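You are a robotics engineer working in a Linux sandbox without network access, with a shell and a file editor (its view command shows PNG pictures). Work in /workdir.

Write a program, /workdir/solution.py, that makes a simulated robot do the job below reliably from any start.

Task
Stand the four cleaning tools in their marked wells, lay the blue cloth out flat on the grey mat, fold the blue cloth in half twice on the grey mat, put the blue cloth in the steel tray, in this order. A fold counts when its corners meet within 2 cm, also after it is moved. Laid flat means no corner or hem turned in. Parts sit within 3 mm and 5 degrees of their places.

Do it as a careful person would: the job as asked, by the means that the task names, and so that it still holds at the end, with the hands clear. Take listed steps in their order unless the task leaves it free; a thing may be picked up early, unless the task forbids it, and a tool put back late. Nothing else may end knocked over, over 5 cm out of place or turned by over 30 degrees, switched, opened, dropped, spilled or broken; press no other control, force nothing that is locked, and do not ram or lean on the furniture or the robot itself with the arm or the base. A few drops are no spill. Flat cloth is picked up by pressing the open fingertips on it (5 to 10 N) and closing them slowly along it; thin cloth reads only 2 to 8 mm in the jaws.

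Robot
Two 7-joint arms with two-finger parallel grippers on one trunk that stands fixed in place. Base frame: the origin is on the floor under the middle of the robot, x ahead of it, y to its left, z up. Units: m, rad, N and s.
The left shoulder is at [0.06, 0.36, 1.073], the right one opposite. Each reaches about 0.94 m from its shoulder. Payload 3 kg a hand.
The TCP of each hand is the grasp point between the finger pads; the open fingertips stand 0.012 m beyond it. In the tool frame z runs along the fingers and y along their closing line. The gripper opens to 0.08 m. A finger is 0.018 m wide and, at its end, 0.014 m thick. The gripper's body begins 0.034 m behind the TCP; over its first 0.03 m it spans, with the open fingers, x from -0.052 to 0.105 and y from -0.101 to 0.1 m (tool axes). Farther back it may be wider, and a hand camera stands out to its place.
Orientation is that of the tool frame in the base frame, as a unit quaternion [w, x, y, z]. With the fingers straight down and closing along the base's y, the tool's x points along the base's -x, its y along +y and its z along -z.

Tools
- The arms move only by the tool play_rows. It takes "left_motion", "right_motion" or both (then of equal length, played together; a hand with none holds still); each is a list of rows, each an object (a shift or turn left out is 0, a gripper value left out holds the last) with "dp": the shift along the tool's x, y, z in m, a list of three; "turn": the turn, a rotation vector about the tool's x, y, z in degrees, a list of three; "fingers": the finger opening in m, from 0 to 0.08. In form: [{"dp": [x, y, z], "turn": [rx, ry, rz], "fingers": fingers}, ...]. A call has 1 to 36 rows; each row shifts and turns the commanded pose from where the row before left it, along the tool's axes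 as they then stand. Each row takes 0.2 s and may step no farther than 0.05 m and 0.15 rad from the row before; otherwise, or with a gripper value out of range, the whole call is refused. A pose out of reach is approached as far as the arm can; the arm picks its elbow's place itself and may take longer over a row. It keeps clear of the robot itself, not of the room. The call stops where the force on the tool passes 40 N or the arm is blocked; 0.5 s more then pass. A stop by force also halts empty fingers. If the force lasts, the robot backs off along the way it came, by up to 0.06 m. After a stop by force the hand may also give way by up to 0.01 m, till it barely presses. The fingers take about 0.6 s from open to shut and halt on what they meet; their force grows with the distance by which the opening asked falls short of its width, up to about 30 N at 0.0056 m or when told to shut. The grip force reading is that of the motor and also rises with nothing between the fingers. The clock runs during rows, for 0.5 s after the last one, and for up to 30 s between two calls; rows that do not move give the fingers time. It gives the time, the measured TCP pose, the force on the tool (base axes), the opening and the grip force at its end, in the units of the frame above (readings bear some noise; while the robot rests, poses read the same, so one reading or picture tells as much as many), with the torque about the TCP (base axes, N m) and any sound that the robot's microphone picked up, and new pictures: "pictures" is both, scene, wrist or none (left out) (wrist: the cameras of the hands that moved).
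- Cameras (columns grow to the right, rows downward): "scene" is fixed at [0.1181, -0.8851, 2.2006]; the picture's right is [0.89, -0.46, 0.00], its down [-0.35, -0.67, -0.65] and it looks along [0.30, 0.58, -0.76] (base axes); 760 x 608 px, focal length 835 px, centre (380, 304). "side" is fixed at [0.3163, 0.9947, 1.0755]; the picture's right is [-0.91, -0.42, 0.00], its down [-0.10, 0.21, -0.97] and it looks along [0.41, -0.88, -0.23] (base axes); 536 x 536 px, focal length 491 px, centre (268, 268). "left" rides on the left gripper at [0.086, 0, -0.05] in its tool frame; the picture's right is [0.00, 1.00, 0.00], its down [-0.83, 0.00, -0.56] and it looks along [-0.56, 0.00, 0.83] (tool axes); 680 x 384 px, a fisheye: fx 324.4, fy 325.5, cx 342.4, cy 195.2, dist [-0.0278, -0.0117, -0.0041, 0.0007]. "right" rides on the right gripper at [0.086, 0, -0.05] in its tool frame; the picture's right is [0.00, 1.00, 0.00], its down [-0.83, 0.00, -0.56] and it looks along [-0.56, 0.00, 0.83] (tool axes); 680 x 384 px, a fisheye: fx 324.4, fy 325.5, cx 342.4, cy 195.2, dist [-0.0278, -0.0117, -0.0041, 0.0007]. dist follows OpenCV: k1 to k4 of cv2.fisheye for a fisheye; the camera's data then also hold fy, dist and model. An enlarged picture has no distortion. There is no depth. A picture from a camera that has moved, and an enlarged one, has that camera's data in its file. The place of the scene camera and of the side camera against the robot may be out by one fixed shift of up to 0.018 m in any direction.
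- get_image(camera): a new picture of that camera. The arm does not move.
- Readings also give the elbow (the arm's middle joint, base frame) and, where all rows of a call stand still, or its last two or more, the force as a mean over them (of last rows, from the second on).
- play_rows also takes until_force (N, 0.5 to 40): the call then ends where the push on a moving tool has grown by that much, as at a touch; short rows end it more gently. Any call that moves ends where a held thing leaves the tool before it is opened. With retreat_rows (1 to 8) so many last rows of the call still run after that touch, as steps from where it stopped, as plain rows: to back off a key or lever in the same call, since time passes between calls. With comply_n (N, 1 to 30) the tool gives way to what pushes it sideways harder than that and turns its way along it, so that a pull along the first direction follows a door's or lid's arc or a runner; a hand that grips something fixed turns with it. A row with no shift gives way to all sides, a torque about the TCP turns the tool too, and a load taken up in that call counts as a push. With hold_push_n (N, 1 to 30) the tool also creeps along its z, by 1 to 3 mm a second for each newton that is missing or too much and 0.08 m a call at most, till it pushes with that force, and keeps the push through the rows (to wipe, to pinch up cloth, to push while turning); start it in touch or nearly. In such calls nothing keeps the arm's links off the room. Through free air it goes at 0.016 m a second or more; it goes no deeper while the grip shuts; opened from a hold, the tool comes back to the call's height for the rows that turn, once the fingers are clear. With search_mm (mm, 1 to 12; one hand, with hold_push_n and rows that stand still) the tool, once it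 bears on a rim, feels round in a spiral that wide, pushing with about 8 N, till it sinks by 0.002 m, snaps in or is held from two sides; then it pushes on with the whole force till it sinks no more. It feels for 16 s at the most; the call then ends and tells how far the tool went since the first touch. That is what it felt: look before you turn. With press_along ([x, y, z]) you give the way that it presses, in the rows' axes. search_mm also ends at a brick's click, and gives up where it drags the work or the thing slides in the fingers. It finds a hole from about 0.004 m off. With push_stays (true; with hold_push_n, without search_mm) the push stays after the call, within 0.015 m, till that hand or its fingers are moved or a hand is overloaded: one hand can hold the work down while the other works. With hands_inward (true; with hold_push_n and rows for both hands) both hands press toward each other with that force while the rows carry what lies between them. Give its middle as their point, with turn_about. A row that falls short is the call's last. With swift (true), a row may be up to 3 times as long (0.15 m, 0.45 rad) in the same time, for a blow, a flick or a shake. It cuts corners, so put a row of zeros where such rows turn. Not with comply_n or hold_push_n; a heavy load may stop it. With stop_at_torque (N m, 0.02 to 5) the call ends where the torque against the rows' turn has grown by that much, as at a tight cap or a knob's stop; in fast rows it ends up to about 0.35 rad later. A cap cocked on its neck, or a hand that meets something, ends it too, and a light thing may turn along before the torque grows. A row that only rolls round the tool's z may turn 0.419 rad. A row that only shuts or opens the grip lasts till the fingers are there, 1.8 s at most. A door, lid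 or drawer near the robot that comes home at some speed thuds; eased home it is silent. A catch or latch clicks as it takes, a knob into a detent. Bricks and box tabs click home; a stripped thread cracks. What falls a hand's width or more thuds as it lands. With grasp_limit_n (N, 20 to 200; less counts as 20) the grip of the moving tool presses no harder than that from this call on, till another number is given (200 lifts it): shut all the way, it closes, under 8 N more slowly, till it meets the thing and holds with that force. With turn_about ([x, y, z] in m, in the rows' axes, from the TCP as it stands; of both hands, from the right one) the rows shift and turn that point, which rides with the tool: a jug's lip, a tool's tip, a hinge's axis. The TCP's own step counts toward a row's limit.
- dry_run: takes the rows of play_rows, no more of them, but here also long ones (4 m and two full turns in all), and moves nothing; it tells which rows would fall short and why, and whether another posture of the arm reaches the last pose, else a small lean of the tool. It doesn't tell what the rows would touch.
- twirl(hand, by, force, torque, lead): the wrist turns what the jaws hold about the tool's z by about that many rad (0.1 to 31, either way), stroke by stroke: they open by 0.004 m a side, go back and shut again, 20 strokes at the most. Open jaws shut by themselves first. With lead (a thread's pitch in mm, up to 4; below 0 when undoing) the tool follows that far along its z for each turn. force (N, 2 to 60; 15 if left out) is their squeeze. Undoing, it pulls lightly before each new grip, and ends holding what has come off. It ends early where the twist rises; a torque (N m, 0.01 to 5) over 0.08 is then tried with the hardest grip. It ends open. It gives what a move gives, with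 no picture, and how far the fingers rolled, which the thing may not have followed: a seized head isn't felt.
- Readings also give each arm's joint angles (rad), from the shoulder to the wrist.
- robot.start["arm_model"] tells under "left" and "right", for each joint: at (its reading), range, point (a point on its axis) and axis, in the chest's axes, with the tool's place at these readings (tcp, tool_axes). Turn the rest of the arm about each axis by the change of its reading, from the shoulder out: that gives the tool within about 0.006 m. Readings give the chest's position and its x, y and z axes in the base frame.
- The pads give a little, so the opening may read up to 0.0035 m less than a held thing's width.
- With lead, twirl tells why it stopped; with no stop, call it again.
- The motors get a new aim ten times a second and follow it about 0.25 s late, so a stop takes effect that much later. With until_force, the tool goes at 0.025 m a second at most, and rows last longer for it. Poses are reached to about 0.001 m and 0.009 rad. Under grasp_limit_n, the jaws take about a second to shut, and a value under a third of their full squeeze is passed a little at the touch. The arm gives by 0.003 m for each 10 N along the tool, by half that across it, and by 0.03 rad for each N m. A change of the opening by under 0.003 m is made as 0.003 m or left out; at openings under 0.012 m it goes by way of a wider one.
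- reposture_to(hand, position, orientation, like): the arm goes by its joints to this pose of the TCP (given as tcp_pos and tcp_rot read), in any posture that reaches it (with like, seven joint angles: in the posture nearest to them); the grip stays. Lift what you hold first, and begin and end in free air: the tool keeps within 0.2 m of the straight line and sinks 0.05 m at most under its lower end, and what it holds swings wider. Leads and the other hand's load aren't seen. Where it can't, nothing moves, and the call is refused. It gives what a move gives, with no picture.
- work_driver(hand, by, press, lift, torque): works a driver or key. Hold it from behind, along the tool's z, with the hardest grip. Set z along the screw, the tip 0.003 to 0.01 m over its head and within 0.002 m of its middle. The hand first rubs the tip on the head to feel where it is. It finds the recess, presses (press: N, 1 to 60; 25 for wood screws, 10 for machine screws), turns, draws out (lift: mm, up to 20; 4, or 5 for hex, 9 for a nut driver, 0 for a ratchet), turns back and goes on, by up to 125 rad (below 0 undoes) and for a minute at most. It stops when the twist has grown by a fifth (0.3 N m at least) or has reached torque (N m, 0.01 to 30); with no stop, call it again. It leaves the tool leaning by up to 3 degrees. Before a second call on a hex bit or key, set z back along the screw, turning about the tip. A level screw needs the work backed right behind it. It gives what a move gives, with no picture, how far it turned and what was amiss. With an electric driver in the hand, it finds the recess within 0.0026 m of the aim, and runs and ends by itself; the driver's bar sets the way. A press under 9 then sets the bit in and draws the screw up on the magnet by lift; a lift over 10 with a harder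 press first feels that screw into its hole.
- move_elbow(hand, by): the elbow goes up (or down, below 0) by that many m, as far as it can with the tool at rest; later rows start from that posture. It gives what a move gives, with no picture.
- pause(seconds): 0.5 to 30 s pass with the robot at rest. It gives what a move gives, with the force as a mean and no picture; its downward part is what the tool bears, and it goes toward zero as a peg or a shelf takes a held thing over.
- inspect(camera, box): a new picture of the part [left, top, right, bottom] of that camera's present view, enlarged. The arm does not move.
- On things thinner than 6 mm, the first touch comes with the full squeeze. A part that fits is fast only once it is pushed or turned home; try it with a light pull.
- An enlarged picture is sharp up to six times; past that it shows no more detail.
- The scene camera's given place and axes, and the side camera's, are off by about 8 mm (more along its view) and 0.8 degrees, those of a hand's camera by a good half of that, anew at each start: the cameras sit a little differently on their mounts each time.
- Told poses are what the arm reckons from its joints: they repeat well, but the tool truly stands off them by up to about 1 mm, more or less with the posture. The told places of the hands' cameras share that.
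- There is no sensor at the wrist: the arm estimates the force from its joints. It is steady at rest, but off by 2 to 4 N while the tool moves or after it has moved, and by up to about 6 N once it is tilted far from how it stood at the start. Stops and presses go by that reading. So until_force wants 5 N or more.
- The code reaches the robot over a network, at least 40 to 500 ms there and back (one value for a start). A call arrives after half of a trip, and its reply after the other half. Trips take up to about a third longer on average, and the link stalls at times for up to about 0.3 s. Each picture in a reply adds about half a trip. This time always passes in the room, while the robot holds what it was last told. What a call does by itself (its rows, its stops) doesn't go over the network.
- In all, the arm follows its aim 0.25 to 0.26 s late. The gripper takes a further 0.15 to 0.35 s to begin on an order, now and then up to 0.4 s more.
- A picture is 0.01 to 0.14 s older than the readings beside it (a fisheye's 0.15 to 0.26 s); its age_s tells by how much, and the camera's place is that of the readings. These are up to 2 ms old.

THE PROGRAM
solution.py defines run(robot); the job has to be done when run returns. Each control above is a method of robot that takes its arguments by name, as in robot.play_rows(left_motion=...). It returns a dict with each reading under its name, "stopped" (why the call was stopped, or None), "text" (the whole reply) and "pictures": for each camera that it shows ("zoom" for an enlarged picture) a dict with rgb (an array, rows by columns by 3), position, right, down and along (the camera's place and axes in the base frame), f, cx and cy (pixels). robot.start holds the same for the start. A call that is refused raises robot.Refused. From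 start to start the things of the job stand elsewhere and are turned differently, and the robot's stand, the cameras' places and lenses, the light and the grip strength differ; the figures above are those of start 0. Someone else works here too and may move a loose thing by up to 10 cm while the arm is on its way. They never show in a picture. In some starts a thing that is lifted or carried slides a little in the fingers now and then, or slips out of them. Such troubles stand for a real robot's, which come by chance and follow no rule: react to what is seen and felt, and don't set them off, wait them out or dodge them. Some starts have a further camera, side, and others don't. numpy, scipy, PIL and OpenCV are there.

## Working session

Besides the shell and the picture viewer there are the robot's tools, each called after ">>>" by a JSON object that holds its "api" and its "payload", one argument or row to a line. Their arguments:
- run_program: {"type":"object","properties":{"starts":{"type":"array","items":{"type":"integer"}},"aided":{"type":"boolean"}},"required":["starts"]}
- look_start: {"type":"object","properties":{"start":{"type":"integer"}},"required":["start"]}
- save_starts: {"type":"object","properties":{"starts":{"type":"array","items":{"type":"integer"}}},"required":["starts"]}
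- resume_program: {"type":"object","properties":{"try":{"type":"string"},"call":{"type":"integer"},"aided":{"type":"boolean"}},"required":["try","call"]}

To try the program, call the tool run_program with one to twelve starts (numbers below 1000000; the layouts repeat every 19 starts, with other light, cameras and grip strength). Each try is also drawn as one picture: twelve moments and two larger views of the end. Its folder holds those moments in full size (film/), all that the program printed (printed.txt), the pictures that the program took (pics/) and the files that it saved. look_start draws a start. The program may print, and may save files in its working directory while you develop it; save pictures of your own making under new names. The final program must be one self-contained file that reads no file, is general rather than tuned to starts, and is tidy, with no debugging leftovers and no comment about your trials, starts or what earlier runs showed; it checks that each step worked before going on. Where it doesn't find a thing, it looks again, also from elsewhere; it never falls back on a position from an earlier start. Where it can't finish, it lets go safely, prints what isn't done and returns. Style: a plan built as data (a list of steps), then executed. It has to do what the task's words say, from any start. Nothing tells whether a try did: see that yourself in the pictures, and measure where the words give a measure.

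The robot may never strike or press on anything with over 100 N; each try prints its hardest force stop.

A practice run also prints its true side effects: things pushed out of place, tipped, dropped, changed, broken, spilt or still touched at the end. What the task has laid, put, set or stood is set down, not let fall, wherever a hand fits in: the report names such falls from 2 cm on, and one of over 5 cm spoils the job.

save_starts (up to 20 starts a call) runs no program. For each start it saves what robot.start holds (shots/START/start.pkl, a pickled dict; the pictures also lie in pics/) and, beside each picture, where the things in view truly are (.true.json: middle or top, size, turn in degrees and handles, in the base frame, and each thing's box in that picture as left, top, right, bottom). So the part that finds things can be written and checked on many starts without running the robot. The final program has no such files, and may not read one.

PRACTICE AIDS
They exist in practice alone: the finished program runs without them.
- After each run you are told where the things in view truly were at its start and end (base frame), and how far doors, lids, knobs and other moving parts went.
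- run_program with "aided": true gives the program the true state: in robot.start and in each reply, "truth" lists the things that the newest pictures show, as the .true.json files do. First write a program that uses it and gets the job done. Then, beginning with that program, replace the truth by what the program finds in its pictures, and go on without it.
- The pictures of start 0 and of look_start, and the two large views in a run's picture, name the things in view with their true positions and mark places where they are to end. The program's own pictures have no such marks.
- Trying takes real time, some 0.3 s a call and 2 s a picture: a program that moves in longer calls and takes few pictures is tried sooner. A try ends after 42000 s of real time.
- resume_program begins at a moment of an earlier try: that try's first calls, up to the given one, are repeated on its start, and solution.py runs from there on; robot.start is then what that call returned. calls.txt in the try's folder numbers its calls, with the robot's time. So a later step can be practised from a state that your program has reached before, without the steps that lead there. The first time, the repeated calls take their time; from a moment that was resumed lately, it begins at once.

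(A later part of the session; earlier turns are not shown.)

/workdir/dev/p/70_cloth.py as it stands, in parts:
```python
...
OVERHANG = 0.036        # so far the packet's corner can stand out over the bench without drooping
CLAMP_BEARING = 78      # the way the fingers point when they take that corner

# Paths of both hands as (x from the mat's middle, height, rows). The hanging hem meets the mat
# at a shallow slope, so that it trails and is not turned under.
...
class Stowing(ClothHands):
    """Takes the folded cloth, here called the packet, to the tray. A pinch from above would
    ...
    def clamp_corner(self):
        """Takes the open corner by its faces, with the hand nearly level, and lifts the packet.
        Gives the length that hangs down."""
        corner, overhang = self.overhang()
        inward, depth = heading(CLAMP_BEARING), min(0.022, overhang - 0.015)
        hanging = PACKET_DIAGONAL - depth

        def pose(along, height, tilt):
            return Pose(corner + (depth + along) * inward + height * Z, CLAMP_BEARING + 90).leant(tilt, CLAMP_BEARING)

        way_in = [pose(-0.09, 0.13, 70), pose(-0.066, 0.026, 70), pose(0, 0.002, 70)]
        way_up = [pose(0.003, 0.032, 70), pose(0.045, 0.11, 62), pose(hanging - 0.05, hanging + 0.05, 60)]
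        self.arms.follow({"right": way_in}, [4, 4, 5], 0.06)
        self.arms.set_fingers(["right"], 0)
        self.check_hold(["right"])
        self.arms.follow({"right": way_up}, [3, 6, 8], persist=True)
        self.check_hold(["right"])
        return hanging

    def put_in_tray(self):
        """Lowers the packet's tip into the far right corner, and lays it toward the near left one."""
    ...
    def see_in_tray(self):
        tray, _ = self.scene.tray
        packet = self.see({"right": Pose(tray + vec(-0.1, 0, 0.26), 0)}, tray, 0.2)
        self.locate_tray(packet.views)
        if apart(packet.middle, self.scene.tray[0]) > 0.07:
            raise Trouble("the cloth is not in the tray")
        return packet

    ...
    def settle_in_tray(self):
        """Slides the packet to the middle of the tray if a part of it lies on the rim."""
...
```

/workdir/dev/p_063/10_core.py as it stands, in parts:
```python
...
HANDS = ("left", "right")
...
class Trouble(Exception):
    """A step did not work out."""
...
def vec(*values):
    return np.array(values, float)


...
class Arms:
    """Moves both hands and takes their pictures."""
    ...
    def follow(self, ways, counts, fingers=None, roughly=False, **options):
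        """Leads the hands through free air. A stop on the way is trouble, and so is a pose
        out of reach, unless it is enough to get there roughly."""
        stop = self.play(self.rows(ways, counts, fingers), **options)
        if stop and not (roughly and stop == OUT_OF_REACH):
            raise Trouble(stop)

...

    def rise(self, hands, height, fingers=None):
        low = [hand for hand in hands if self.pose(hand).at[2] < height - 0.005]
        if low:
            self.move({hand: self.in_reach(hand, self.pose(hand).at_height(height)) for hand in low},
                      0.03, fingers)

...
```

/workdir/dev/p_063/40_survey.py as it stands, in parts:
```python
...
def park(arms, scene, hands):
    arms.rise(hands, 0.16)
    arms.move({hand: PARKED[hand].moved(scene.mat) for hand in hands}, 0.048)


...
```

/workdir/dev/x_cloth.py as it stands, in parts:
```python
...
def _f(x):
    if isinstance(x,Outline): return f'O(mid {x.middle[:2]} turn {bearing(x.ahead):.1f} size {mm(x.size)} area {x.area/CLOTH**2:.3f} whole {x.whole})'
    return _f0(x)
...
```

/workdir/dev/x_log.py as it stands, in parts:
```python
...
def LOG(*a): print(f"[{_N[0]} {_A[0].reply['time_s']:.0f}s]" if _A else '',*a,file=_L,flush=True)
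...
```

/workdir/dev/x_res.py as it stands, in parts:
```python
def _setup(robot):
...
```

```bash
cd /workdir; cat dev/p/40_survey.py dev/p/60_cloth_sight.py dev/p/90_plan.py
```

```text
# ---------------------------------------------------------------------------- the survey

OVERVIEWS = (Pose(vec(0.5, 0.18, 0.41), 0), Pose(vec(0.4, 0.1, 0.45), 0), Pose(vec(0.6, 0.25, 0.41), 0))
MAT_VIEWS = {   # from the middle of the mat
    "left": (Pose(vec(0, 0.14, 0.28), -175).leant(25, 0), Pose(vec(-0.03, 0.2, 0.26), -90).leant(20, 90),
             Pose(vec(-0.06, 0.2, 0.2), -10).leant(20, 170), Pose(vec(-0.1, 0.1, 0.26), 0),
             Pose(vec(-0.04, 0.16, 0.26), 80)),
    "right": (Pose(vec(0, -0.1, 0.28), 190).leant(25, 20), Pose(vec(-0.08, -0.16, 0.24), 90).leant(20, -90),
              Pose(vec(-0.1, -0.06, 0.24), -40), Pose(vec(-0.14, -0.14, 0.26), 0)),
}
PARKED = {"left": Pose(vec(-0.2, 0.3, 0.28), -45), "right": Pose(vec(-0.15, -0.42, 0.28), 45)}


@dataclass
class Scene:
    """What is known of the bench."""
    mat: np.ndarray = None
    leaflet: np.ndarray = None
    wells: dict = field(default_factory=dict)
    stances: dict = field(default_factory=dict)
    cloth: "Outline" = None
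    tray: tuple = None          # its middle and its turn
    edge: float = None          # the y of the bench's right edge

    def obstacles(self, but=None):
        rims = [well + (tool.foot_radius + 0.0045) * heading(angle) + height * Z
                for tool, well in self.wells.items() for angle in range(0, 360, 30) for height in (0.01, WELL_RIM)]
        tools = [tool.surface(stance) for tool, stance in self.stances.items() if tool is not but]
        return np.concatenate([self.leaflet, rims, *tools])


def look_round(arms, hand, mat, poses):
    return [view for pose in poses for view in arms.look_from({hand: pose.moved(mat)})]


def survey(arms, scene):
    """Finds the mat, sets the left camera right by it, and finds the wells and the leaflet."""
    arms.rise(HANDS, 0.36)
    arms.move({"right": Pose(vec(0.4, -0.36, 0.38), 0)})
    for pose in OVERVIEWS:
        mat = find_mat(arms.look_from({"left": pose}))
        if mat is not None:
            break
    else:
        raise Trouble("the mat is not to be seen")
    views = look_round(arms, "left", mat, MAT_VIEWS["left"])
    scene.mat = calibrate(arms, "left", views, mat, 0.03)
    scene.leaflet = find_leaflet(views, scene.mat)
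    for tool in TOOLS:
        scene.wells[tool], clearness = find_well(views, tool, scene.mat + 0.26 * Y, (0.18, 0.07), 0.0005)
        if clearness < 0.15:
            raise Trouble(f"the well of the {tool.name} is not to be seen")


def park(arms, scene, hands):
    arms.rise(hands, 0.16)
    arms.move({hand: PARKED[hand].moved(scene.mat) for hand in hands}, 0.048)


def set_right_camera(arms, scene):
    park(arms, scene, ["left"])
    calibrate(arms, "right", look_round(arms, "right", scene.mat, MAT_VIEWS["right"][::-1]), scene.mat, 0.0007)
# ---------------------------------------------------------------------------- finding the cloth and the tray

CLOTH = 0.276           # the length of a hem
CLOTH_TOP = 0.003
TRAY_HALF = 0.105
TRAY_RIM = 0.025
TRAY_FLOOR = 0.004


def blueness(colours):
    return (colours[..., 2] - colours[..., 0]) / (colours[..., 2] + colours[..., 0] + 0.15)


def from_above(views, grid, tone):
    """A tone at each point, by the view that looks down on it most steeply; nan where none does."""
    slants = [np.where(view.shows(grid.points), unit(grid.points - view.camera()[0])[..., 2], 0) for view in views]
    tones = np.array([tone(view.colours(grid.points)) for view in views])
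    return np.where(np.min(slants, 0) < -0.5, np.take_along_axis(tones, np.argmin(slants, 0)[None], 0)[0], np.nan)


class Outline:
    """The cloth as seen from above: the points of its rim, and the smallest rectangle round it."""

    def __init__(self, rim, whole, views):
        self.rim, self.whole, self.views = rim, whole, views
        self.contour = rim[:, :2].astype(np.float32)
        self.area = cv2.contourArea(self.contour)
        middle, _, turn = cv2.minAreaRect(self.contour * 1000)
        self.middle = level(middle) / 1000
        self.ahead, self.left = heading(wrap(turn, 90)), heading(wrap(turn, 90) + 90)
        self.size = np.ptp(rim @ self.ahead), np.ptp(rim @ self.left)

    def outermost(self, direction):
        extent = self.rim @ unit(direction)
        return self.rim[extent > extent.max() - 0.0007].mean(0)

    def corner(self, ahead, left):
        return self.outermost(ahead * self.ahead + left * self.left)

    def angle_at(self, point, radius=0.025):
        """The angle that the cloth fills round a point of its rim."""
        return 2 * sum(self.inside(point + radius * heading(angle)) > 0 for angle in range(0, 360, 2))

    def is_full_square(self):
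        """Whether the whole cloth shows, with straight hems of full length and sharp corners."""
        corners = np.array([self.corner(*signs) for signs in ((-1, -1), (1, -1), (1, 1), (-1, 1))])
        hems = np.roll(corners, -1, 0) - corners
        bulge = max(((self.rim - corner) @ np.cross(unit(hem), Z)).max() for corner, hem in zip(corners, hems))
        return (self.area > 0.93 * CLOTH ** 2 and np.linalg.norm(hems, axis=1).min() > CLOTH - 0.02
                and bulge < 0.014 and max(map(self.angle_at, corners)) <= 112)

    def within(self, middle, half, turn=0):
        """Whether the cloth lies inside a rectangle."""
        return (abs((self.rim - middle) @ turned(turn * Z)) <= half).all()

    def inside(self, point):
        """How far a point lies inside the rim; below 0 if it is outside."""
        return cv2.pointPolygonTest(self.contour, (float(point[0]), float(point[1])), True)

    def near_hem(self):
        """The two points on the robot's side that look most like the ends of a hem that lies
        straight: by hand, and with the direction that leads from the hem into the cloth."""
        tips = {tuple(self.outermost(heading(angle))) for angle in range(0, 360, 15)}

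        def likeness(ends):
            right, left = np.array(ends)
            span, along = apart(right, left), unit(left - right)
            inward = np.cross(along, Z)
            if inward[0] < 0.4 or not 0.17 < span < CLOTH + 0.012:
                return -np.inf
            hem = [abs(self.inside(point)) < 0.005 for point in np.linspace(right, left, 20)]
            sides = [abs(self.inside(end + step * inward)) < 0.005 for end in (right, left) for step in (0.012, 0.024)]
            behind = max((right - self.rim) @ inward)
            return np.mean(hem) + 0.4 * np.mean(sides) + 8 * min(span, CLOTH - 0.008) - 8 * behind + 0.3 * inward[0]

        ends = max(itertools.permutations(tips, 2), key=likeness)
        if likeness(ends) == -np.inf:
            raise Trouble("the cloth offers nothing to take it by")
        right, left = np.array(ends)
        return {"left": left, "right": right}, np.cross(unit(left - right), Z)


def find_cloth(views, middle, reach_x, reach_y):
    """The outline of the largest blue patch on the bench, or None."""
    grid = Grid(level(middle) + CLOTH_TOP * Z, reach_x, reach_y, 0.0008)
    blue = from_above(views, grid, blueness)
    unseen = cv2.dilate(np.pad(np.isnan(blue)[1:-1, 1:-1], 1, constant_values=True).astype(np.uint8), np.ones((5, 5)))
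    mask = cv2.morphologyEx((np.nan_to_num(blue) > 0.16).astype(np.uint8), cv2.MORPH_OPEN, np.ones((3, 3)))
    patches = cv2.findContours(mask, cv2.RETR_EXTERNAL, cv2.CHAIN_APPROX_NONE)[0]
    patch = max(patches, key=cv2.contourArea, default=None)
    if patch is None or cv2.contourArea(patch) * grid.step ** 2 < 0.004:
        return None
    columns, rows = patch[:, 0].T
    return Outline(grid.place(rows, columns) - CLOTH_TOP * Z, not unseen[rows, columns].any(), views)


def find_tray(views, middle):
    """The middle and the turn of the tray, or None."""
    rim, normals = outline(np.zeros(3), vec(TRAY_HALF, TRAY_HALF, 0), 12)
    grid = Grid(level(middle) + TRAY_RIM * Z, 0.26, 0.26, 0.002)
    return find_shape(views, grid, rim, normals, range(-42, 46, 3), 0.003)


def find_right_edge(view, start):
    """The y of the bench's right edge, which is sought from a bare point of the bench on."""
    points = level(start) + np.arange(0, 0.4, 0.0005)[:, None, None] * -Y + np.linspace(-0.05, 0.05, 21)[:, None] * X
    colours = np.median(view.colours(points), 1)
    unlike = np.linalg.norm(colours - np.median(colours[:60], 0), axis=1) * view.shows(points).all(1)
    beyond = np.flatnonzero(np.convolve(unlike > 0.12, np.ones(30), "valid") == 30)
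    if not len(beyond):
        raise Trouble("the bench's edge is not to be seen")
    return points[beyond[0], 0, 1]
# ---------------------------------------------------------------------------- the plan

@dataclass
class Step:
    """An action with its check, and the way to free the hands after trouble. A step that
    builds on the one before it goes back to that one if its result does not hold any more."""
    goal: str
    action: callable
    recover: callable
    check: callable = lambda: None
    tries: int = 3
    builds_on: bool = False


def make_plan(robot):
    arms, scene = Arms(robot), Scene()
    racking, folding, stowing = Racking(arms, scene), Folding(arms, scene), Stowing(arms, scene)
    lift_hands = partial(arms.rise, HANDS, 0.2)
    return [
        Step("find the mat and the wells", partial(survey, arms, scene), lift_hands),
        Step("stand the four tools in their wells", racking.stand_all, racking.recover, tries=10),
        Step("set the right camera by the mat", partial(set_right_camera, arms, scene), lift_hands),
        Step("lay the cloth out flat on the mat", folding.lay_out, folding.recover, folding.check_flat, tries=4),
        Step("fold the cloth in half", folding.fold_first, folding.recover, folding.check_half, builds_on=True),
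        Step("fold the cloth in half again", folding.fold_second, folding.recover, stowing.check_packet,
             builds_on=True),
        Step("press the corners together", stowing.iron_open_corner, lift_hands, stowing.check_packet, builds_on=True),
        Step("slide the cloth to the bench's edge", stowing.slide_to_edge, stowing.recover, stowing.check_at_edge,
             builds_on=True),
        Step("put the cloth in the tray", stowing.put_in_tray, stowing.recover, stowing.see_in_tray, builds_on=True),
        Step("settle the folded cloth in the tray", stowing.settle_in_tray, lift_hands, tries=2, builds_on=True),
        Step("take the hands away", partial(park, arms, scene, HANDS), lift_hands),
    ]


def works(robot, *actions):
    """Runs some actions; tells whether they all went without trouble."""
    try:
        for action in actions:
            action()
    except (Trouble, robot.Refused, ValueError) as trouble:     # a fit to an empty picture gives a ValueError
        print("Trouble:", trouble)
        return False
    return True


def run(robot):
    plan, index = make_plan(robot), 0
    while index < len(plan) and plan[index].tries > 0:
        step = plan[index]
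        step.tries -= 1
        if works(robot, step.action, step.check):
            index += 1
            continue
        works(robot, step.recover)
        while plan[index].builds_on and not works(robot, plan[index - 1].check):
            index -= 1
    for step in plan[index:]:
        print("Not done:", step.goal)
    if index == len(plan):
        print("The job is done.")
```

```bash
cd /workdir; cat dev/x_log.py dev/x_cloth.py dev/mkres.py dev/x_res.py; cat /tmp/x_w.py; cat dev/smoke.py; cat dev/fl.py; cat /tmp/v.py; cat dev/six.py; cat dev/top.py
```

```text
import pickle,traceback,functools
np.set_printoptions(precision=4,suppress=True,linewidth=200)
_L=open('log.txt','w'); _A=[]; _V=[]; _N=[0]
def LOG(*a): print(f"[{_N[0]} {_A[0].reply['time_s']:.0f}s]" if _A else '',*a,file=_L,flush=True)
def _f(x):
    if isinstance(x,Tool): return x.name
    if isinstance(x,Pose): return f'P({x.at} y{x.yaw:.0f} t{x.tilt[:2].round(1)})'
    if isinstance(x,Stance): return f'S({x.foot} {np.round(x.axis,3)})' if x.foot.ndim==1 else 'Ss'
    if isinstance(x,View): return f'V{x.n}'
    if isinstance(x,(tuple,list)): return '('+', '.join(_f(y) for y in x[:6])+')'
    if isinstance(x,dict): return '{'+', '.join(f'{_f(k)}:{_f(y)}' for k,y in x.items())+'}'
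    if isinstance(x,(float,np.floating)): return f'{x:.4f}'
    if isinstance(x,np.ndarray): return str(x) if x.size<9 else 'arr'
    if isinstance(x,(str,int,bool,np.bool_)) or x is None: return str(x)
    return '.'
def TRUTH(name):
    return _T.get(name)
_T={}
class _R:
    def __init__(s,r): s.r=r; s.start=r.start; s.Refused=r.Refused; s.t(r.start)
    def t(s,o):
        for t in o.get('truth') or []: _T[t['name']]=t
    def __getattr__(s,n):
        f=getattr(s.r,n)
        def g(**k):
            _N[0]+=1; o=f(**k); s.t(o)
            if o.get('stopped'): LOG('   STOP',o['stopped'][:110])
            for l in o['text'].split('\n'):
                if 'sound' in l.lower() or 'short' in l or 'reach' in l or 'heard' in l: LOG('   TEXT',l[:200])
            return o
        return g
def watch(owner,*names):
    for n in names:
        f=owner[n] if isinstance(owner,dict) else getattr(owner,n)
        def mk(f,n):
            @functools.wraps(f)
            def g(*a,**k):
                try: r=f(*a,**k)
                except Trouble as e: LOG(n,_f(a),'TROUBLE',e); raise
                x=''
                for t in a:
                    if isinstance(t,Tool) and TRUTH(t.name): x=f" | true {TRUTH(t.name)['centre']} tilt {TRUTH(t.name).get('tilt')}"
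                LOG(n,_f([y for y in a if _f(y)!='.']),'->',_f(r),x); return r
            return g
        if isinstance(owner,dict): owner[n]=mk(f,n)
        else: setattr(owner,n,mk(f,n))
_vi=View.__init__
def _vinit(s,arms,hand,picture):
    _vi(s,arms,hand,picture); s.n=_N[0]
    _V.append(dict(n=s.n,hand=hand,pic={k:v for k,v in picture.items() if k!='rgb'},axes=s.tool_axes,at=arms.pose(hand).at,yaw=arms.pose(hand).yaw,mount=dict(arms.mount),grey=dict(arms.grey),bench=arms.bench_height,opening=arms.opening(hand),truth=dict(_T)))
View.__init__=_vinit
_ai=Arms.__init__
def _ainit(s,robot): _ai(s,_R(robot)); _A.append(s)
Arms.__init__=_ainit
def guarded(f,*a):
    try: f(*a)
    except Exception as e: LOG(traceback.format_exc()); print('EXC',repr(e))
    pickle.dump(_V,open('views.pkl','wb'))
def TC():
    t=TRUTH('blue cloth'); return np.array(t['own_corners'])-[0,0,0.74] if t else np.zeros((4,3))
def mm(x): return np.round(np.array(x)*1e3,1).tolist()
def gap(C,pairs): return mm([np.linalg.norm(C[a]-C[b]) for a,b in pairs])
_f0=_f
def _f(x):
    if isinstance(x,Outline): return f'O(mid {x.middle[:2]} turn {bearing(x.ahead):.1f} size {mm(x.size)} area {x.area/CLOTH**2:.3f} whole {x.whole})'
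    return _f0(x)
def _note(s,*v):
    C=TC(); LOG('NOTE',_f(v),'| true',mm(C)); _S.append((v[0],_N[0],C,s.scene.cloth.rim.astype('f4'),s.scene.mat,[x for x in v[1:] if not isinstance(x,Outline)])); pickle.dump(_S,open('notes.pkl','wb'))
_S=[]
import inspect
_see=ClothHands.see
def _seew(s,*a,**k):
    r=_see(s,*a,**k); names=[f.function for f in inspect.stack()[1:5]]
    kind=next((k for n,k in (('check_flat','flat'),('check_half','half'),('see_packet','packet'),('see_in_tray','packet')) if n in names),None)
    if kind: _note(s,kind,*([r.is_full_square(),round(r.area/CLOTH**2,3)] if kind=='flat' else []))
    return r
ClothHands.see=_seew
_fc=find_cloth
def find_cloth(v,*a):
    r=_fc(v,*a); C=TC()
    LOG('find_cloth',_f(v),_f(r),'| true corners to rim',mm([r.inside(c) for c in C]) if r else None,'sides',gap(C,[(0,1),(1,2),(2,3),(3,0)]),'diag',gap(C,[(0,2),(1,3)]),'z',mm(C[:,2])); return r
_nh=Outline.near_hem
def _near(s):
    e,n=_nh(s); C=TC(); LOG('   hem',mm([min((c-e[h] for c in C),key=np.linalg.norm) for h in HANDS])); return e,n
Outline.near_hem=_near
_p=ClothHands.pinch
def _pinch(s,g,*a,**k):
    _p(s,g,*a,**k); LOG('   pinched',[(s.arms.opening(h),round(s.arms.pose(h).at[2],4)) for h in g])
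ClothHands.pinch=_pinch
watch(globals(),'find_tray','find_right_edge')
watch(Stowing,'clamp_corner')
_mp=make_plan
def make_plan(robot):
    P=_mp(robot)
    for st in P:
        def mk(st,f):
            def g(): LOG('=====',st.goal); return f()
            return g
        st.action=mk(st,st.action)
    return [st for st in P if not any(k in st.goal for k in SKIP)]
SKIP=[]
_print=print
def print(*a,**k):
    _print(*a,**k)
    if not k: LOG('PRINT',*a)
_run=run
def run(robot):
    guarded(_run,robot); C=TC()
    if C.any(): print('END gap',max(gap(C,itertools.combinations(range(4),2))))
watch(Folding,'off_middle')
import pickle,sys,numpy as np
run,call=sys.argv[1],int(sys.argv[2])
V=[v for v in pickle.load(open(f'runs/{run}/views.pkl','rb')) if v['n']<=call]; v=V[-1]
try: mat=pickle.load(open(f'runs/{run}/notes.pkl','rb'))[0][4]
except Exception: mat=np.array(v['truth']['grey mat'].get('top'))*[1,1,0]
yaw={h:[w['yaw'] for w in V if w['hand']==h][-1] for h in('left','right')}
open('dev/x_res.py','w').write(f'''def _setup(robot):
    arms, scene = Arms(robot), Scene()
    arms.mount={{h:np.array(m) for h,m in { {h:m.tolist() for h,m in v['mount'].items()} }.items()}}
    arms.grey={{h:np.array(m,'f4') for h,m in { {h:m.tolist() for h,m in v['grey'].items()} }.items()}}
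    arms.bench_height={float(v['bench'])}
    scene.mat=vec(*{mat.tolist()}); scene.leaflet=np.array([[2.,2,2]]); scene.wells={{TOOLS[0]:vec(2,2,0)}}
    arms.yaw={ {h:float(y) for h,y in yaw.items()} }
    return arms,scene
''')
def _setup(robot):
    arms, scene = Arms(robot), Scene()
    arms.mount={h:np.array(m) for h,m in {'left': [-0.005858687072384051, 0.0002633194588294625, 0.010477355293955761, -0.08022240364772425, -0.0430453786418965, -0.5334790784942935], 'right': [-0.003327642881503051, 0.0005705443014115895, 0.003832053195812363, -0.3186055943033165, 0.03103034069516584, 0.2857381422080098]}.items()}
    arms.grey={h:np.array(m,'f4') for h,m in {'left': [139.234375, 129.0, 106.02734375], 'right': [136.330078125, 128.39013671875, 111.583984375]}.items()}
    arms.bench_height=0.7405237089984547
    scene.mat=vec(*[0.5687980492474075, 0.11355090792235062, 0.0]); scene.leaflet=np.array([[2.,2,2]]); scene.wells={TOOLS[0]:vec(2,2,0)}
    arms.yaw={'left': -90.16208130496292, 'right': 89.9186717247793}
    return arms,scene
def _run(robot):
    arms,scene=_setup(robot); s=Stowing(arms,scene)
    scene.edge=-0.4194; scene.tray=(vec(0.7118,-0.2094,0),0); s.locate_tray=lambda *a:None
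    pl=Arms.play
    def play(a,rows,**k):
        n=len(rows['right'])
        for i in range(0,n,3):
            r=pl(a,{'right':rows['right'][i:i+3]},**k)
            LOG(_f(a.pose('right')),np.round(a.reply['right_joint angles'],2),np.round(a.reply['right_elbow'],2),r)
            if r: return r
    Arms.play=play
    s.put_in_tray()
"""runs solution.py against a kinematic dummy that draws a flat scene"""
import pickle,os,sys,numpy as np,cv2
from scipy.spatial.transform import Rotation as Rot
os.makedirs('/tmp/smoke',exist_ok=True); os.chdir('/tmp/smoke')
G={}; exec(compile(open('/workdir/solution.py').read(),'solution.py','exec'),G)
S=pickle.load(open('/workdir/shots/0/start.pkl','rb')); m=np.array([.718,.165,0])
def sq(c,a,b,t=0):
    R=Rot.from_rotvec([0,0,t],degrees=True).as_matrix(); return [m+c+R@np.array([i*a,j*b,0]) for i,j in((1,1),(1,-1),(-1,-1),(-1,1))]
V=lambda x,y:np.array([x,y,0.])
SH={'lay':sq(V(-.1,-.33),.08,.135),'flat':sq(V(-.025,-.026),.137,.137),'half':sq(V(-.1,-.026),.071,.137),'packet':sq(V(-.1,-.095),.071,.071),
    'edge':sq(V(-.085,-.535-.036+.098),.071,.071,33),'tray':sq(V(.145,-.325),.071,.071)}
class Rb:
    class Refused(Exception): pass
    def __init__(s):
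        s.start=dict(S); s.o=dict(S); s.state='lay'; s.t=0; s.n=0
    def pic(s,h):
        w,x,y,z=s.o[h+'_tcp_rot']; R=Rot.from_quat([x,y,z,w]).as_matrix(); p=dict(S['pictures'][h])
        p.update(position=s.o[h+'_tcp_pos']+R@[.086,0,-.05],right=R@[0,1,0],down=R@[-.829,0,-.559],along=R@[-.559,0,.829])
        a=G['Arms'].__new__(G['Arms']); a.mount={h:np.zeros(6)}; a.bench_height=.74; v=G['View'].__new__(G['View']); v.arms,v.hand,v.picture,v.tool_axes=a,h,p,R
        im=np.zeros((384,680,3),np.uint8); im[:]=(150,120,70)
        P=v.points(np.dstack(np.meshgrid(np.arange(680.),np.arange(384.))),0.002); up=v.rays(np.dstack(np.meshgrid(np.arange(680.),np.arange(384.))))[...,2]>0
        def fill(q,c):
            k=~up
            for i in range(4): e=q[(i+1)%4]-q[i]; d=P-q[i]; k=k&(e[0]*d[...,1]-e[1]*d[...,0]<0)
            im[k]=c
        fill(sq(V(.1,0),.33,.535),(60,60,62)); fill(sq(V(0,0),.18,.175),(140,140,140)); fill(sq(V(.145,-.325),.112,.112),(170,150,110)); fill(SH[s.state],(60,100,185))
        p['rgb']=im; return p
    def play_rows(s,pictures='none',**k):
        s.n+=1; o=s.o=dict(s.o); hs=[h for h in('left','right') if h+'_motion' in k]
        assert len({len(k[h+'_motion']) for h in hs})==1
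        for h in hs:
            w,x,y,z=o[h+'_tcp_rot']; R=Rot.from_quat([x,y,z,w]); p=np.array(o[h+'_tcp_pos']); assert 0<len(k[h+'_motion'])<=36
            for r in k[h+'_motion']:
                dp=np.array(r.get('dp',[0,0,0])); tn=np.array(r.get('turn',[0,0,0])); assert np.linalg.norm(dp)<=.05 and np.linalg.norm(tn)<=8.59,r
                p=p+R.apply(dp); R=R*Rot.from_rotvec(tn,degrees=True)
                if 'fingers' in r: assert 0<=r['fingers']<=.08; o[h+'_opening']=max(.002,r['fingers'])
            x,y,z,w=R.as_quat(); o[h+'_tcp_rot']=np.array([w,x,y,z]); o[h+'_tcp_pos']=p; o[h+'_force']=np.array([0,0,k.get('hold_push_n',0)])
        o['time_s']+=.5+.2*len(k[hs[0]+'_motion']); o['stopped']=None; o['text']=''
        o['pictures']={h:s.pic(h) for h in hs} if pictures!='none' else {}
        return o
R=Rb()
def sv(arms,scene):
    scene.mat=m; scene.leaflet=np.array([[2.,2,2]])
    for t,x in zip(G['TOOLS'],(.1075,.0335,-.034,-.0955)): scene.wells[t]=m+V(x,.23); scene.stances[t]=G['Stance'](m+[x,.23,.006],np.array([0,0,1.]))
G['survey']=sv
def after(c,n,st):
    f=getattr(G[c],n)
    def g(s,*a): r=f(s,*a); R.state=st if c!='Folding' or n!='draw_over_mat' else {'lay':'flat','flat':'half'}[R.state]; return r
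    setattr(G[c],n,g)
after('Folding','draw_over_mat',0); after('Folding','fold_second','packet'); after('Stowing','slide_to_edge','edge'); after('Stowing','put_in_tray','tray')
if len(sys.argv)>1: G['run']=G.get('_run',G['run']); np.seterr(all='raise')
G['run'](R); print(R.n,'calls',round(R.o['time_s']),'s')
if os.path.exists('log.txt') and 'Traceback' in open('log.txt').read(): print(open('log.txt').read()[-1200:])
from off import *
import glob,sys,itertools
np.set_printoptions(precision=0,suppress=True,linewidth=220,floatmode='fixed')
rows=[]
for d in sorted(sum([glob.glob(f'/workdir/runs/{r}_start*') for r in sys.argv[1].split(',')],[])):
    try: S=pickle.load(open(d+'/notes.pkl','rb'))
    except Exception: continue
    F=[s for s in S if s[0]=='flat']; H=[s for s in S if s[0]=='half']; P=[s for s in S if s[0]=='packet']
    if not (F and H and P): continue
    f=[s for s in F if s[1]<H[0][1]][-1]; o=Outline(f[3].astype(float),True,[]); K=np.array([o.corner(*s) for s in((-1,-1),(1,-1),(1,1),(-1,1))])
    left=unit(K[2]-K[1]); ah=np.cross(left,Z); B=np.array([ah,left]).T
    h=H[0][2]; e=P[-1][2]; p=P[0][2]
    r=np.r_[apart(K[0],K[3]),apart(K[1],K[2]),(K[0]-K[1])@B,(K[3]-K[2])@B,(h[0]-h[1])[:2],(h[3]-h[2])[:2],(p[[0,2,3]]-p[1])[:,:2].ravel(),-(e[[0,2,3]]-e[1])[:,:2].ravel(),(e[3]-e[0])[2],max(np.linalg.norm(a-b) for a,b in itertools.combinations(e,2))]*1e3
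    rows.append(r); print(f'{d.split("/")[-1]:14}',*[' '.join(f'{v:4.0f}' for v in r[a:b])+' |' for a,b in((0,2),(2,6),(6,10),(10,16),(16,22),(22,24))])
R=np.array([r for r in rows if r[-1]<20])
for n,r in(('mean',R.mean(0)),('sd',R.std(0))): print(f'{n:14}',*[' '.join(f'{v:4.1f}' for v in r[a:b])+' |' for a,b in((0,2),(2,6),(6,10),(10,16),(16,22),(22,24))])
pickle.dump(np.array(rows),open('/tmp/rows.pkl','wb'))
import sys; sys.path.insert(0,'/workdir/dev')
from top import *
ims=[]
for spec in sys.argv[2:]:
    run,ns=spec.split(':'); V=loadall(run); m=mat_of(run)
    for n in map(int,ns.split(',')):
        im=np.ascontiguousarray(np.clip(top(V[n],m+vec(-0.03,-0.04,0),0.19,0.0008),0,255).astype(np.uint8)); cv2.putText(im,f'{run} {n}',(5,15),0,0.5,(255,255,0)); ims.append(im)
show(ims,int(sys.argv[1]))
import cv2,glob,numpy as np,sys
F=sorted(glob.glob(f'/workdir/runs/{sys.argv[1]}/pics/*_*t.png'))[-int(sys.argv[2]):]
ims=[cv2.imread(f) for f in F]; print([f.split('/')[-1] for f in F])
if len(ims)%2: ims.append(ims[0]*0)
cv2.imwrite('/workdir/dev/o.jpg',np.vstack([np.hstack(ims[i:i+2]) for i in range(0,len(ims),2)]))
from off import *
def top(views,mid,r=0.19,step=0.0006):
    g=Grid(level(mid)+0.003*Z,r,r,step)
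    im=np.dstack([np.nan_to_num(from_above(views,g,lambda c,k=k:c[...,k])) for k in range(3)])
    return (im*150)[::-1,::-1]
def loadall(run):
    import json,os
    out={}; files=[]
    for f in sorted(glob.glob(f'/workdir/runs/{run}/pics/*.json')):
        if f.endswith('.true.json'): continue
        j=json.load(open(f)); files.append([f[:-5]+'.png',np.r_[j['position'],j['along'],j['f']/1000]])
    for d in pickle.load(open(f'/workdir/runs/{run}/views.pkl','rb')):
        key=np.r_[d['pic']['position'],d['pic']['along'],d['pic']['f']/1000]
        c=[f for f in files if abs(f[1]-key).max()<1e-5]
        if not c or not os.path.exists(c[0][0]): continue
        files=[f for f in files if f is not c[0]]
        a=Arms(FR({})); a.mount=d['mount']; a.grey=d['grey']; a.bench_height=d['bench']
        v=mkview(a,d['hand'],{**d['pic'],'rgb':cv2.imread(c[0][0])[...,::-1]},d['axes']); v.pose=Pose.of(d['at'],d['axes'],d['yaw']); v.truth=d['truth']; v.n=d['n']; v.file=c[0][0]; out.setdefault(d['n'],[]).append(v)
    return out
def mat_of(run): return pickle.load(open(f'/workdir/runs/{run}/notes.pkl','rb'))[0][4]
```

```bash
cd /workdir; python3 - <<'PY'
import re
p='dev/p/10_core.py'; s=open(p).read()
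s=s.replace('''    def rise(self, hands, height, fingers=None):''','''    def reposture(self, hand, pose, joints):
        """Takes a hand to a pose through free air, in the posture nearest to some joint angles."""
        orientation = np.roll(Rotation.from_matrix(pose.axes).as_quat(), 1)
        self.reply = self.robot.reposture_to(hand=hand, position=(pose.at + self.bench_height * Z).tolist(),
                                             orientation=orientation.tolist(), like=list(joints))
        self.yaw[hand] = pose.yaw
        if self.reply["stopped"]:
            raise Trouble(self.reply["stopped"])

    def rise(self, hands, height, fingers=None):''')
open(p,'w').write(s)
p='dev/p/70_cloth.py'; s=open(p).read()
s=s.replace('''CLAMP_BEARING = 78      # the way the fingers point when they take that corner
''','''CLAMP_BEARING = 78      # the way the fingers point when they take that corner
CLAMP_POSTURE = (-2.0, 1.1, 1.25, 2.35, -0.1, 1.0, -3.45)       # leaves the joints room for the way to the tray
''')
s=s.replace('''        self.arms.follow({"right": way_in}, [4, 4, 5], 0.06)
''','''        self.arms.reposture("right", pose(-0.09, 0.2, 70), CLAMP_POSTURE)
        self.arms.follow({"right": way_in}, [2, 4, 5], 0.06)
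''')
open(p,'w').write(s)
p='dev/x_log.py'; s=open(p).read()
s=s.replace('''            if o.get('stopped'): LOG(''','''            _J.write(f"{_N[0]} {n} {np.round(o['left_joint angles'],2).tolist()} {np.round(o['right_joint angles'],2).tolist()}\\n"); _J.flush()
            if o.get('stopped'): LOG(''').replace("_L=open('log.txt','w');","_L=open('log.txt','w'); _J=open('joints.txt','w');")
open(p,'w').write(s)
p='dev/smoke.py'; s=open(p).read()
s=s.replace('''    def play_rows(s,''','''    def reposture_to(s,hand,position,orientation,like):
        o=s.o=dict(s.o); o[hand+'_tcp_pos']=np.array(position); o[hand+'_tcp_rot']=np.array(orientation); o['stopped']=None; o['pictures']={}; return o
    def play_rows(s,''')
open(p,'w').write(s)
PY
dev/build.sh; python3 dev/smoke.py
cat > /tmp/x_w.py <<'E'
def _run(robot):
    arms,scene=_setup(robot); s=Stowing(arms,scene)
    scene.edge=-0.4194; scene.tray=(vec(0.7118,-0.2094,0),0); s.locate_tray=lambda *a:None
    LOG(_f(arms.pose('right')),arms.reply['right_joint angles'])
    rp=Arms.reposture
    def rep(a,*k):
        t=a.reply['time_s']; rp(a,*k); LOG('repost',a.reply['time_s']-t,a.reply['text'][:600])
    Arms.reposture=rep
    s.put_in_tray(); s.see_in_tray(); s.settle_in_tray(); park(arms,scene,HANDS)
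E
dev/build.sh dev/x_log.py dev/x_cloth.py dev/x_res.py /tmp/x_w.py
```

```text
1666 lines
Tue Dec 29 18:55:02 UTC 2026
The job is done.
101 calls 192 s
1802 lines
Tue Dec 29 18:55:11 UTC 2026
```

>>> {"api": "resume_program", "payload": {
  "try": "065_start100",
  "call": 197,
  "aided": true
}}

```text
start 100: the program ran to its end; ended at 405 s after 14 calls; force stops 0; side effects: none; picture: runs/067_start100/film.png
truly, at the start (base frame, m): dust blower middle [0.397, 0.436, 0.797], turned -87.0 degrees; dropper bottle middle [0.774, 0.473, 0.785], turned 68.0 degrees; swab tube middle [0.562, 0.49, 0.789], turned -58.0 degrees; lens brush middle [0.464, 0.42, 0.791], turned -97.0 degrees; blue cloth middle [0.434, -0.216, 0.746], its own corners [[0.363, -0.328, 0.741], [0.521, -0.365, 0.741], [0.426, -0.135, 0.749], [0.362, -0.062, 0.741]], 51% lying open; grey mat top [0.568, 0.115, 0.742], turned -90.0 degrees; steel tray top [0.713, -0.21, 0.744], turned -90.0 degrees
truly, at the end (base frame, m): dust blower middle [0.675, 0.346, 0.803], turned -87.0 degrees; dropper bottle middle [0.601, 0.345, 0.791], turned 68.0 degrees; swab tube middle [0.534, 0.345, 0.795], turned -58.0 degrees; lens brush middle [0.472, 0.345, 0.797], turned -82.0 degrees; blue cloth middle [0.707, -0.208, 0.75], its own corners [[0.647, -0.142, 0.745], [0.649, -0.147, 0.746], [0.644, -0.136, 0.746], [0.643, -0.148, 0.747]], 26% lying open; grey mat top [0.568, 0.115, 0.742], turned -90.0 degrees; steel tray top [0.713, -0.21, 0.744], turned -90.0 degrees; thumb nut middle [0.568, 0.648, 0.746], turned 90.0 degrees; steel tray middle [0.713, -0.21, 0.752], turned -90.0 degrees; thumb nut middle [0.638, 0.648, 0.746], turned 90.0 degrees
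END gap 12.1
```

```bash
cd /workdir; cat runs/067_start100/log.txt | cut -c1-900; cat runs/067_start100/joints.txt
```

```text
[0 370s] P([ 0.6298 -0.2121  0.2978] y-0 t[ -0.3 -14.7]) [-1.477, -0.342, 1.693, 2.159, 0.414, 0.724, -0.012]
[2 374s] find_cloth (V2) O(mid [ 0.4856 -0.3648] turn 33.5 size [150.1, 148.4] area 0.268 whole True) | true corners to rim [3.5, 6.4, -1.4, 0.2] sides [3.6, 12.4, 9.6, 5.7] diag [9.4, 7.3] z [-7.0, -5.0, -11.0, -3.0]
[2 374s] NOTE (packet) | true [[469.0, -448.0, -7.0], [469.0, -445.0, -5.0], [463.0, -454.0, -11.0], [468.0, -452.0, -3.0]]
[3 378s] repost 4.100000000000023 time_s: 378.3
left_tcp_pos: [0.3693, 0.4141, 1.0204]
left_tcp_rot: [-0.001, 0.382, 0.924, -0.001]
left_force: [-2.1, -1.1, -1.5]
left_torque: [0.09, -0.15, 0.0]
left_opening: 0.0407
left_grasp_force: 0.1
left_joint angles: [0.754, -1.063, -0.885, 2.787, -0.775, 1.306, -0.311]
left_elbow: [-0.0789, 0.578, 1.2722]
right_tcp_pos: [0.4498, -0.5228, 0.9409]
right_tcp_rot: [-0.57, 0.815, -0.085, 0.059]
right_force: [-0.7, 2.4, 2.3]
right_torque: [-0.11, 0.23, -0.24]
right_opening: 0.0798
right_grasp_force: 0.0
right_joint angles: [-2.178, 1.337, 1.393, 2.349, -0.216, 1.152, -3.311]
right_elbow: [-0.
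[6 386s] clamp_corner () -> 0.1746 
[13 403s] find_cloth (V13) O(mid [ 0.7151 -0.2112] turn -4.1 size [155.3, 140.9] area 0.262 whole True) | true corners to rim [1.6, 4.4, -2.3, -0.8] sides [5.5, 12.1, 12.1, 7.5] diag [6.8, 6.2] z [5.0, 6.0, 6.0, 7.0]
[13 403s] NOTE (packet) | true [[647.0, -142.0, 5.0], [649.0, -147.0, 6.0], [644.0, -136.0, 6.0], [643.0, -148.0, 7.0]]
[14 405s] PRINT END gap 12.1
1 play_rows [0.76, -1.06, -0.88, 2.79, -0.78, 1.31, -0.31] [-0.73, -0.43, 0.75, 2.64, 0.15, 0.82, -1.7]
2 play_rows [0.76, -1.06, -0.88, 2.79, -0.78, 1.31, -0.31] [-0.74, -0.43, 0.75, 2.64, 0.15, 0.82, -1.7]
3 reposture_to [0.75, -1.06, -0.88, 2.79, -0.78, 1.31, -0.31] [-2.18, 1.34, 1.39, 2.35, -0.22, 1.15, -3.31]
4 play_rows [0.75, -1.06, -0.88, 2.79, -0.78, 1.31, -0.31] [-1.9, 1.54, 0.97, 2.29, -0.46, 0.82, -3.45]
5 play_rows [0.75, -1.06, -0.88, 2.79, -0.78, 1.31, -0.31] [-1.91, 1.54, 0.98, 2.3, -0.45, 0.83, -3.46]
6 play_rows [0.75, -1.06, -0.88, 2.79, -0.78, 1.31, -0.31] [-1.86, 1.23, 1.48, 2.66, -0.38, 0.56, -2.93]
7 play_rows [0.75, -1.06, -0.88, 2.79, -0.77, 1.3, -0.31] [1.3, 1.21, -1.03, 1.83, 1.11, 0.72, -1.0]
8 play_rows [0.75, -1.06, -0.88, 2.79, -0.77, 1.3, -0.31] [1.29, 1.18, -1.01, 1.82, 1.12, 0.74, -1.02]
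9 play_rows [0.75, -1.06, -0.88, 2.79, -0.77, 1.3, -0.31] [1.29, 1.18, -1.01, 1.83, 1.11, 0.74, -1.02]
10 play_rows [0.75, -1.06, -0.88, 2.79, -0.77, 1.31, -0.31] [1.43, 1.09, -1.12, 1.92, 1.04, 0.8, -0.96]
11 play_rows [0.75, -1.06, -0.88, 2.79, -0.77, 1.3, -0.31] [1.46, 1.02, -1.18, 1.94, 0.97, 0.85, -0.94]
12 play_rows [0.75, -1.06, -0.88, 2.79, -0.77, 1.3, -0.31] [1.55, 0.86, -1.53, 2.0, 0.93, 1.27, -0.32]
13 play_rows [0.75, -1.06, -0.88, 2.79, -0.77, 1.3, -0.31] [1.55, 0.87, -1.53, 2.0, 0.93, 1.27, -0.33]
14 play_rows [0.75, -1.06, -0.88, 2.79, -0.78, 1.3, -0.32] [2.26, 0.9, -2.16, 2.66, 0.77, 1.21, -1.26]
```

View /workdir/runs/067_start100/film.png

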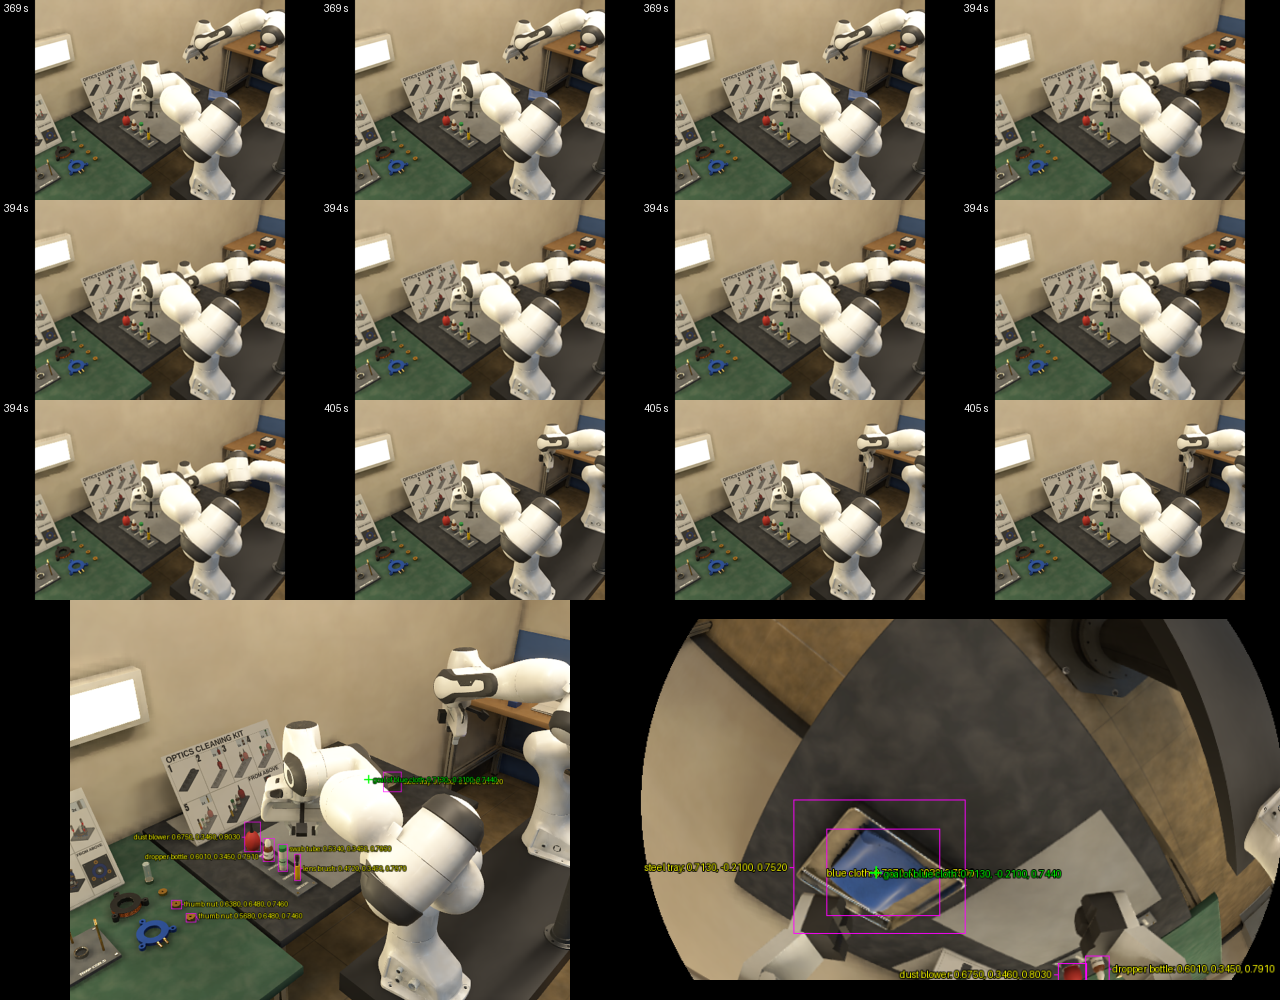

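```bash
cd /workdir; sed -n '/fold the cloth in half again/,$p' runs/065_start163/log.txt | cut -c1-260; sed -n 165,195p runs/065_start163/calls.txt | cut -c1-200; ls runs/065_start163/pics | tail -30
```

```text
[170 331s] ===== fold the cloth in half again
[174 341s]    pinched [(0.0047, np.float64(0.0159))]
[176 344s] find_cloth (V176) O(mid [ 0.5745 -0.0171] turn 0.0 size [140.0, 56.8] area 0.095 whole False) | true corners to rim [-3.6, -2.0, -104.7, -101.7] sides [2.2, 192.6, 41.1, 185.3] diag [194.8, 183.1] z [6.0, 7.0, 109.0, 80.0]
[184 361s] find_cloth (V184) O(mid [0.5815 0.0067] turn -1.3 size [150.5, 151.5] area 0.267 whole False) | true corners to rim [3.3, 4.3, 0.9, 51.9] sides [1.7, 19.1, 79.2, 67.9] diag [18.0, 66.2] z [3.0, 4.0, 3.0, 32.0]
[186 363s] find_cloth (V184, V186) O(mid [0.5804 0.0066] turn -1.2 size [148.5, 149.4] area 0.265 whole True) | true corners to rim [2.8, 4.2, 0.9, 52.7] sides [1.7, 19.1, 79.2, 67.9] diag [18.0, 66.2] z [3.0, 4.0, 3.0, 32.0]
[186 363s] NOTE (packet) | true [[639.0, -47.0, 3.0], [638.0, -46.0, 4.0], [639.0, -65.0, 3.0], [590.0, -10.0, 32.0]]
[186 363s] ===== press the corners together
[195 382s] find_cloth (V195) O(mid [0.5816 0.0068] turn -1.2 size [150.6, 151.4] area 0.267 whole False) | true corners to rim [3.1, 4.1, 0.1, 40.9] sides [2.4, 20.0, 68.0, 58.0] diag [18.0, 55.9] z [3.0, 4.0, 3.0, 32.0]
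[197 385s] find_cloth (V195, V197) O(mid [0.5804 0.0071] turn -0.9 size [149.0, 149.5] area 0.265 whole True) | true corners to rim [2.3, 3.3, 0.6, 41.0] sides [2.4, 20.0, 68.0, 58.0] diag [18.0, 55.9] z [3.0, 4.0, 3.0, 32.0]
[197 385s] NOTE (packet) | true [[640.0, -47.0, 3.0], [639.0, -45.0, 4.0], [640.0, -65.0, 3.0], [597.0, -21.0, 32.0]]
[197 385s] ===== slide the cloth to the bench's edge
[199 389s] find_right_edge (V199, [ 0.5629 -0.2653  0.    ]) -> -0.4178 
[207 407s] find_cloth (V207) O(mid [ 0.5893 -0.3576] turn 34.3 size [150.9, 148.5] area 0.272 whole True) | true corners to rim [1.6, 2.8, -1.2, 40.6] sides [2.4, 19.2, 68.1, 58.3] diag [17.2, 56.2] z [0.0, 1.0, 0.0, 30.0]
[207 407s] NOTE (packet) | true [[576.0, -441.0, 0.0], [577.0, -439.0, 1.0], [562.0, -451.0, 0.0], [574.0, -391.0, 30.0]]
[207 407s] ===== put the cloth in the tray
[209 411s] find_tray ((V209), [ 0.8129 -0.2103  0.    ]) -> ([ 0.8149 -0.2103  0.    ], 0) 
[211 416s] find_cloth (V211) O(mid [ 0.5893 -0.3578] turn 34.1 size [151.0, 148.3] area 0.272 whole True) | true corners to rim [1.7, 3.1, -1.2, 40.6] sides [2.4, 19.2, 68.1, 58.3] diag [17.2, 56.2] z [0.0, 1.0, 0.0, 30.0]
[211 416s] NOTE (packet) | true [[576.0, -441.0, 0.0], [577.0, -439.0, 1.0], [562.0, -451.0, 0.0], [574.0, -391.0, 30.0]]
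[214 428s] clamp_corner () -> 0.1762 
[221 444s] find_cloth (V221) O(mid [ 0.8402 -0.2142] turn 4.1 size [180.5, 150.7] area 0.259 whole True) | true corners to rim [-1.5, 2.3, -1.7, 35.3] sides [5.1, 19.1, 65.0, 57.6] diag [15.1, 53.4] z [5.0, 6.0, 5.0, 42.0]
[221 444s] NOTE (packet) | true [[751.0, -160.0, 5.0], [754.0, -164.0, 6.0], [753.0, -145.0, 5.0], [786.0, -187.0, 42.0]]
[221 444s] find_tray ((V221), [ 0.8129 -0.2103  0.    ]) -> ([ 0.8129 -0.2103  0.    ], 0) 
[221 444s] ===== settle the folded cloth in the tray
[229 458s] find_cloth (V229) O(mid [ 0.8239 -0.215 ] turn 2.7 size [160.1, 153.4] area 0.245 whole True) | true corners to rim [0.3, 7.8, -2.3, 10.5] sides [8.0, 19.3, 56.9, 43.8] diag [18.0, 43.3] z [5.0, 5.0, 5.0, 38.0]
[229 458s] NOTE (packet) | true [[750.0, -159.0, 5.0], [758.0, -159.0, 5.0], [751.0, -141.0, 5.0], [757.0, -187.0, 38.0]]
[229 458s] find_tray ((V229), [ 0.8129 -0.2103  0.    ]) -> ([ 0.8129 -0.2103  0.    ], 0) 
[229 458s] ===== take the hands away
[230 461s] PRINT The job is done.
[230 461s] PRINT END gap 56.9
165 317.1 s play_rows
166 322.5 s play_rows
167 323.9 s play_rows
168 327.3 s play_rows
169 329.7 s play_rows
170 331.3 s play_rows
171 334.7 s play_rows
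172 336.4 s play_rows
173 337.8 s play_rows
174 341.0 s play_rows
175 343.6 s play_rows
176 344.5 s play_rows
177 346.6 s play_rows
178 348.8 s play_rows
179 350.0 s play_rows
180 352.7 s play_rows
181 353.9 s play_rows
182 357.5 s play_rows
183 359.7 s play_rows
184 360.6 s play_rows
185 362.1 s play_rows
186 362.9 s play_rows
187 367.9 s play_rows
188 370.4 s play_rows
189 371.8 s play_rows
190 373.2 s play_rows
191 374.4 s play_rows
192 376.0 s play_rows
193 377.2 s play_rows
194 381.7 s play_rows
195 382.5 s play_rows
196_left.json
196_left.png
198_right.json
198_right.png
204_left.json
204_left.png
204_right.json
204_right.png
211_right.json
211_right.png
220_right.json
220_right.png
222_right.json
222_right.png
232_right.json
232_right.png
234_right.json
234_right.png
237_right.json
237_right.png
245_right.json
245_right.png
248_right.json
248_right.png
250_right.json
250_right.png
261_right.json
261_right.png
269_right.json
269_right.png
```

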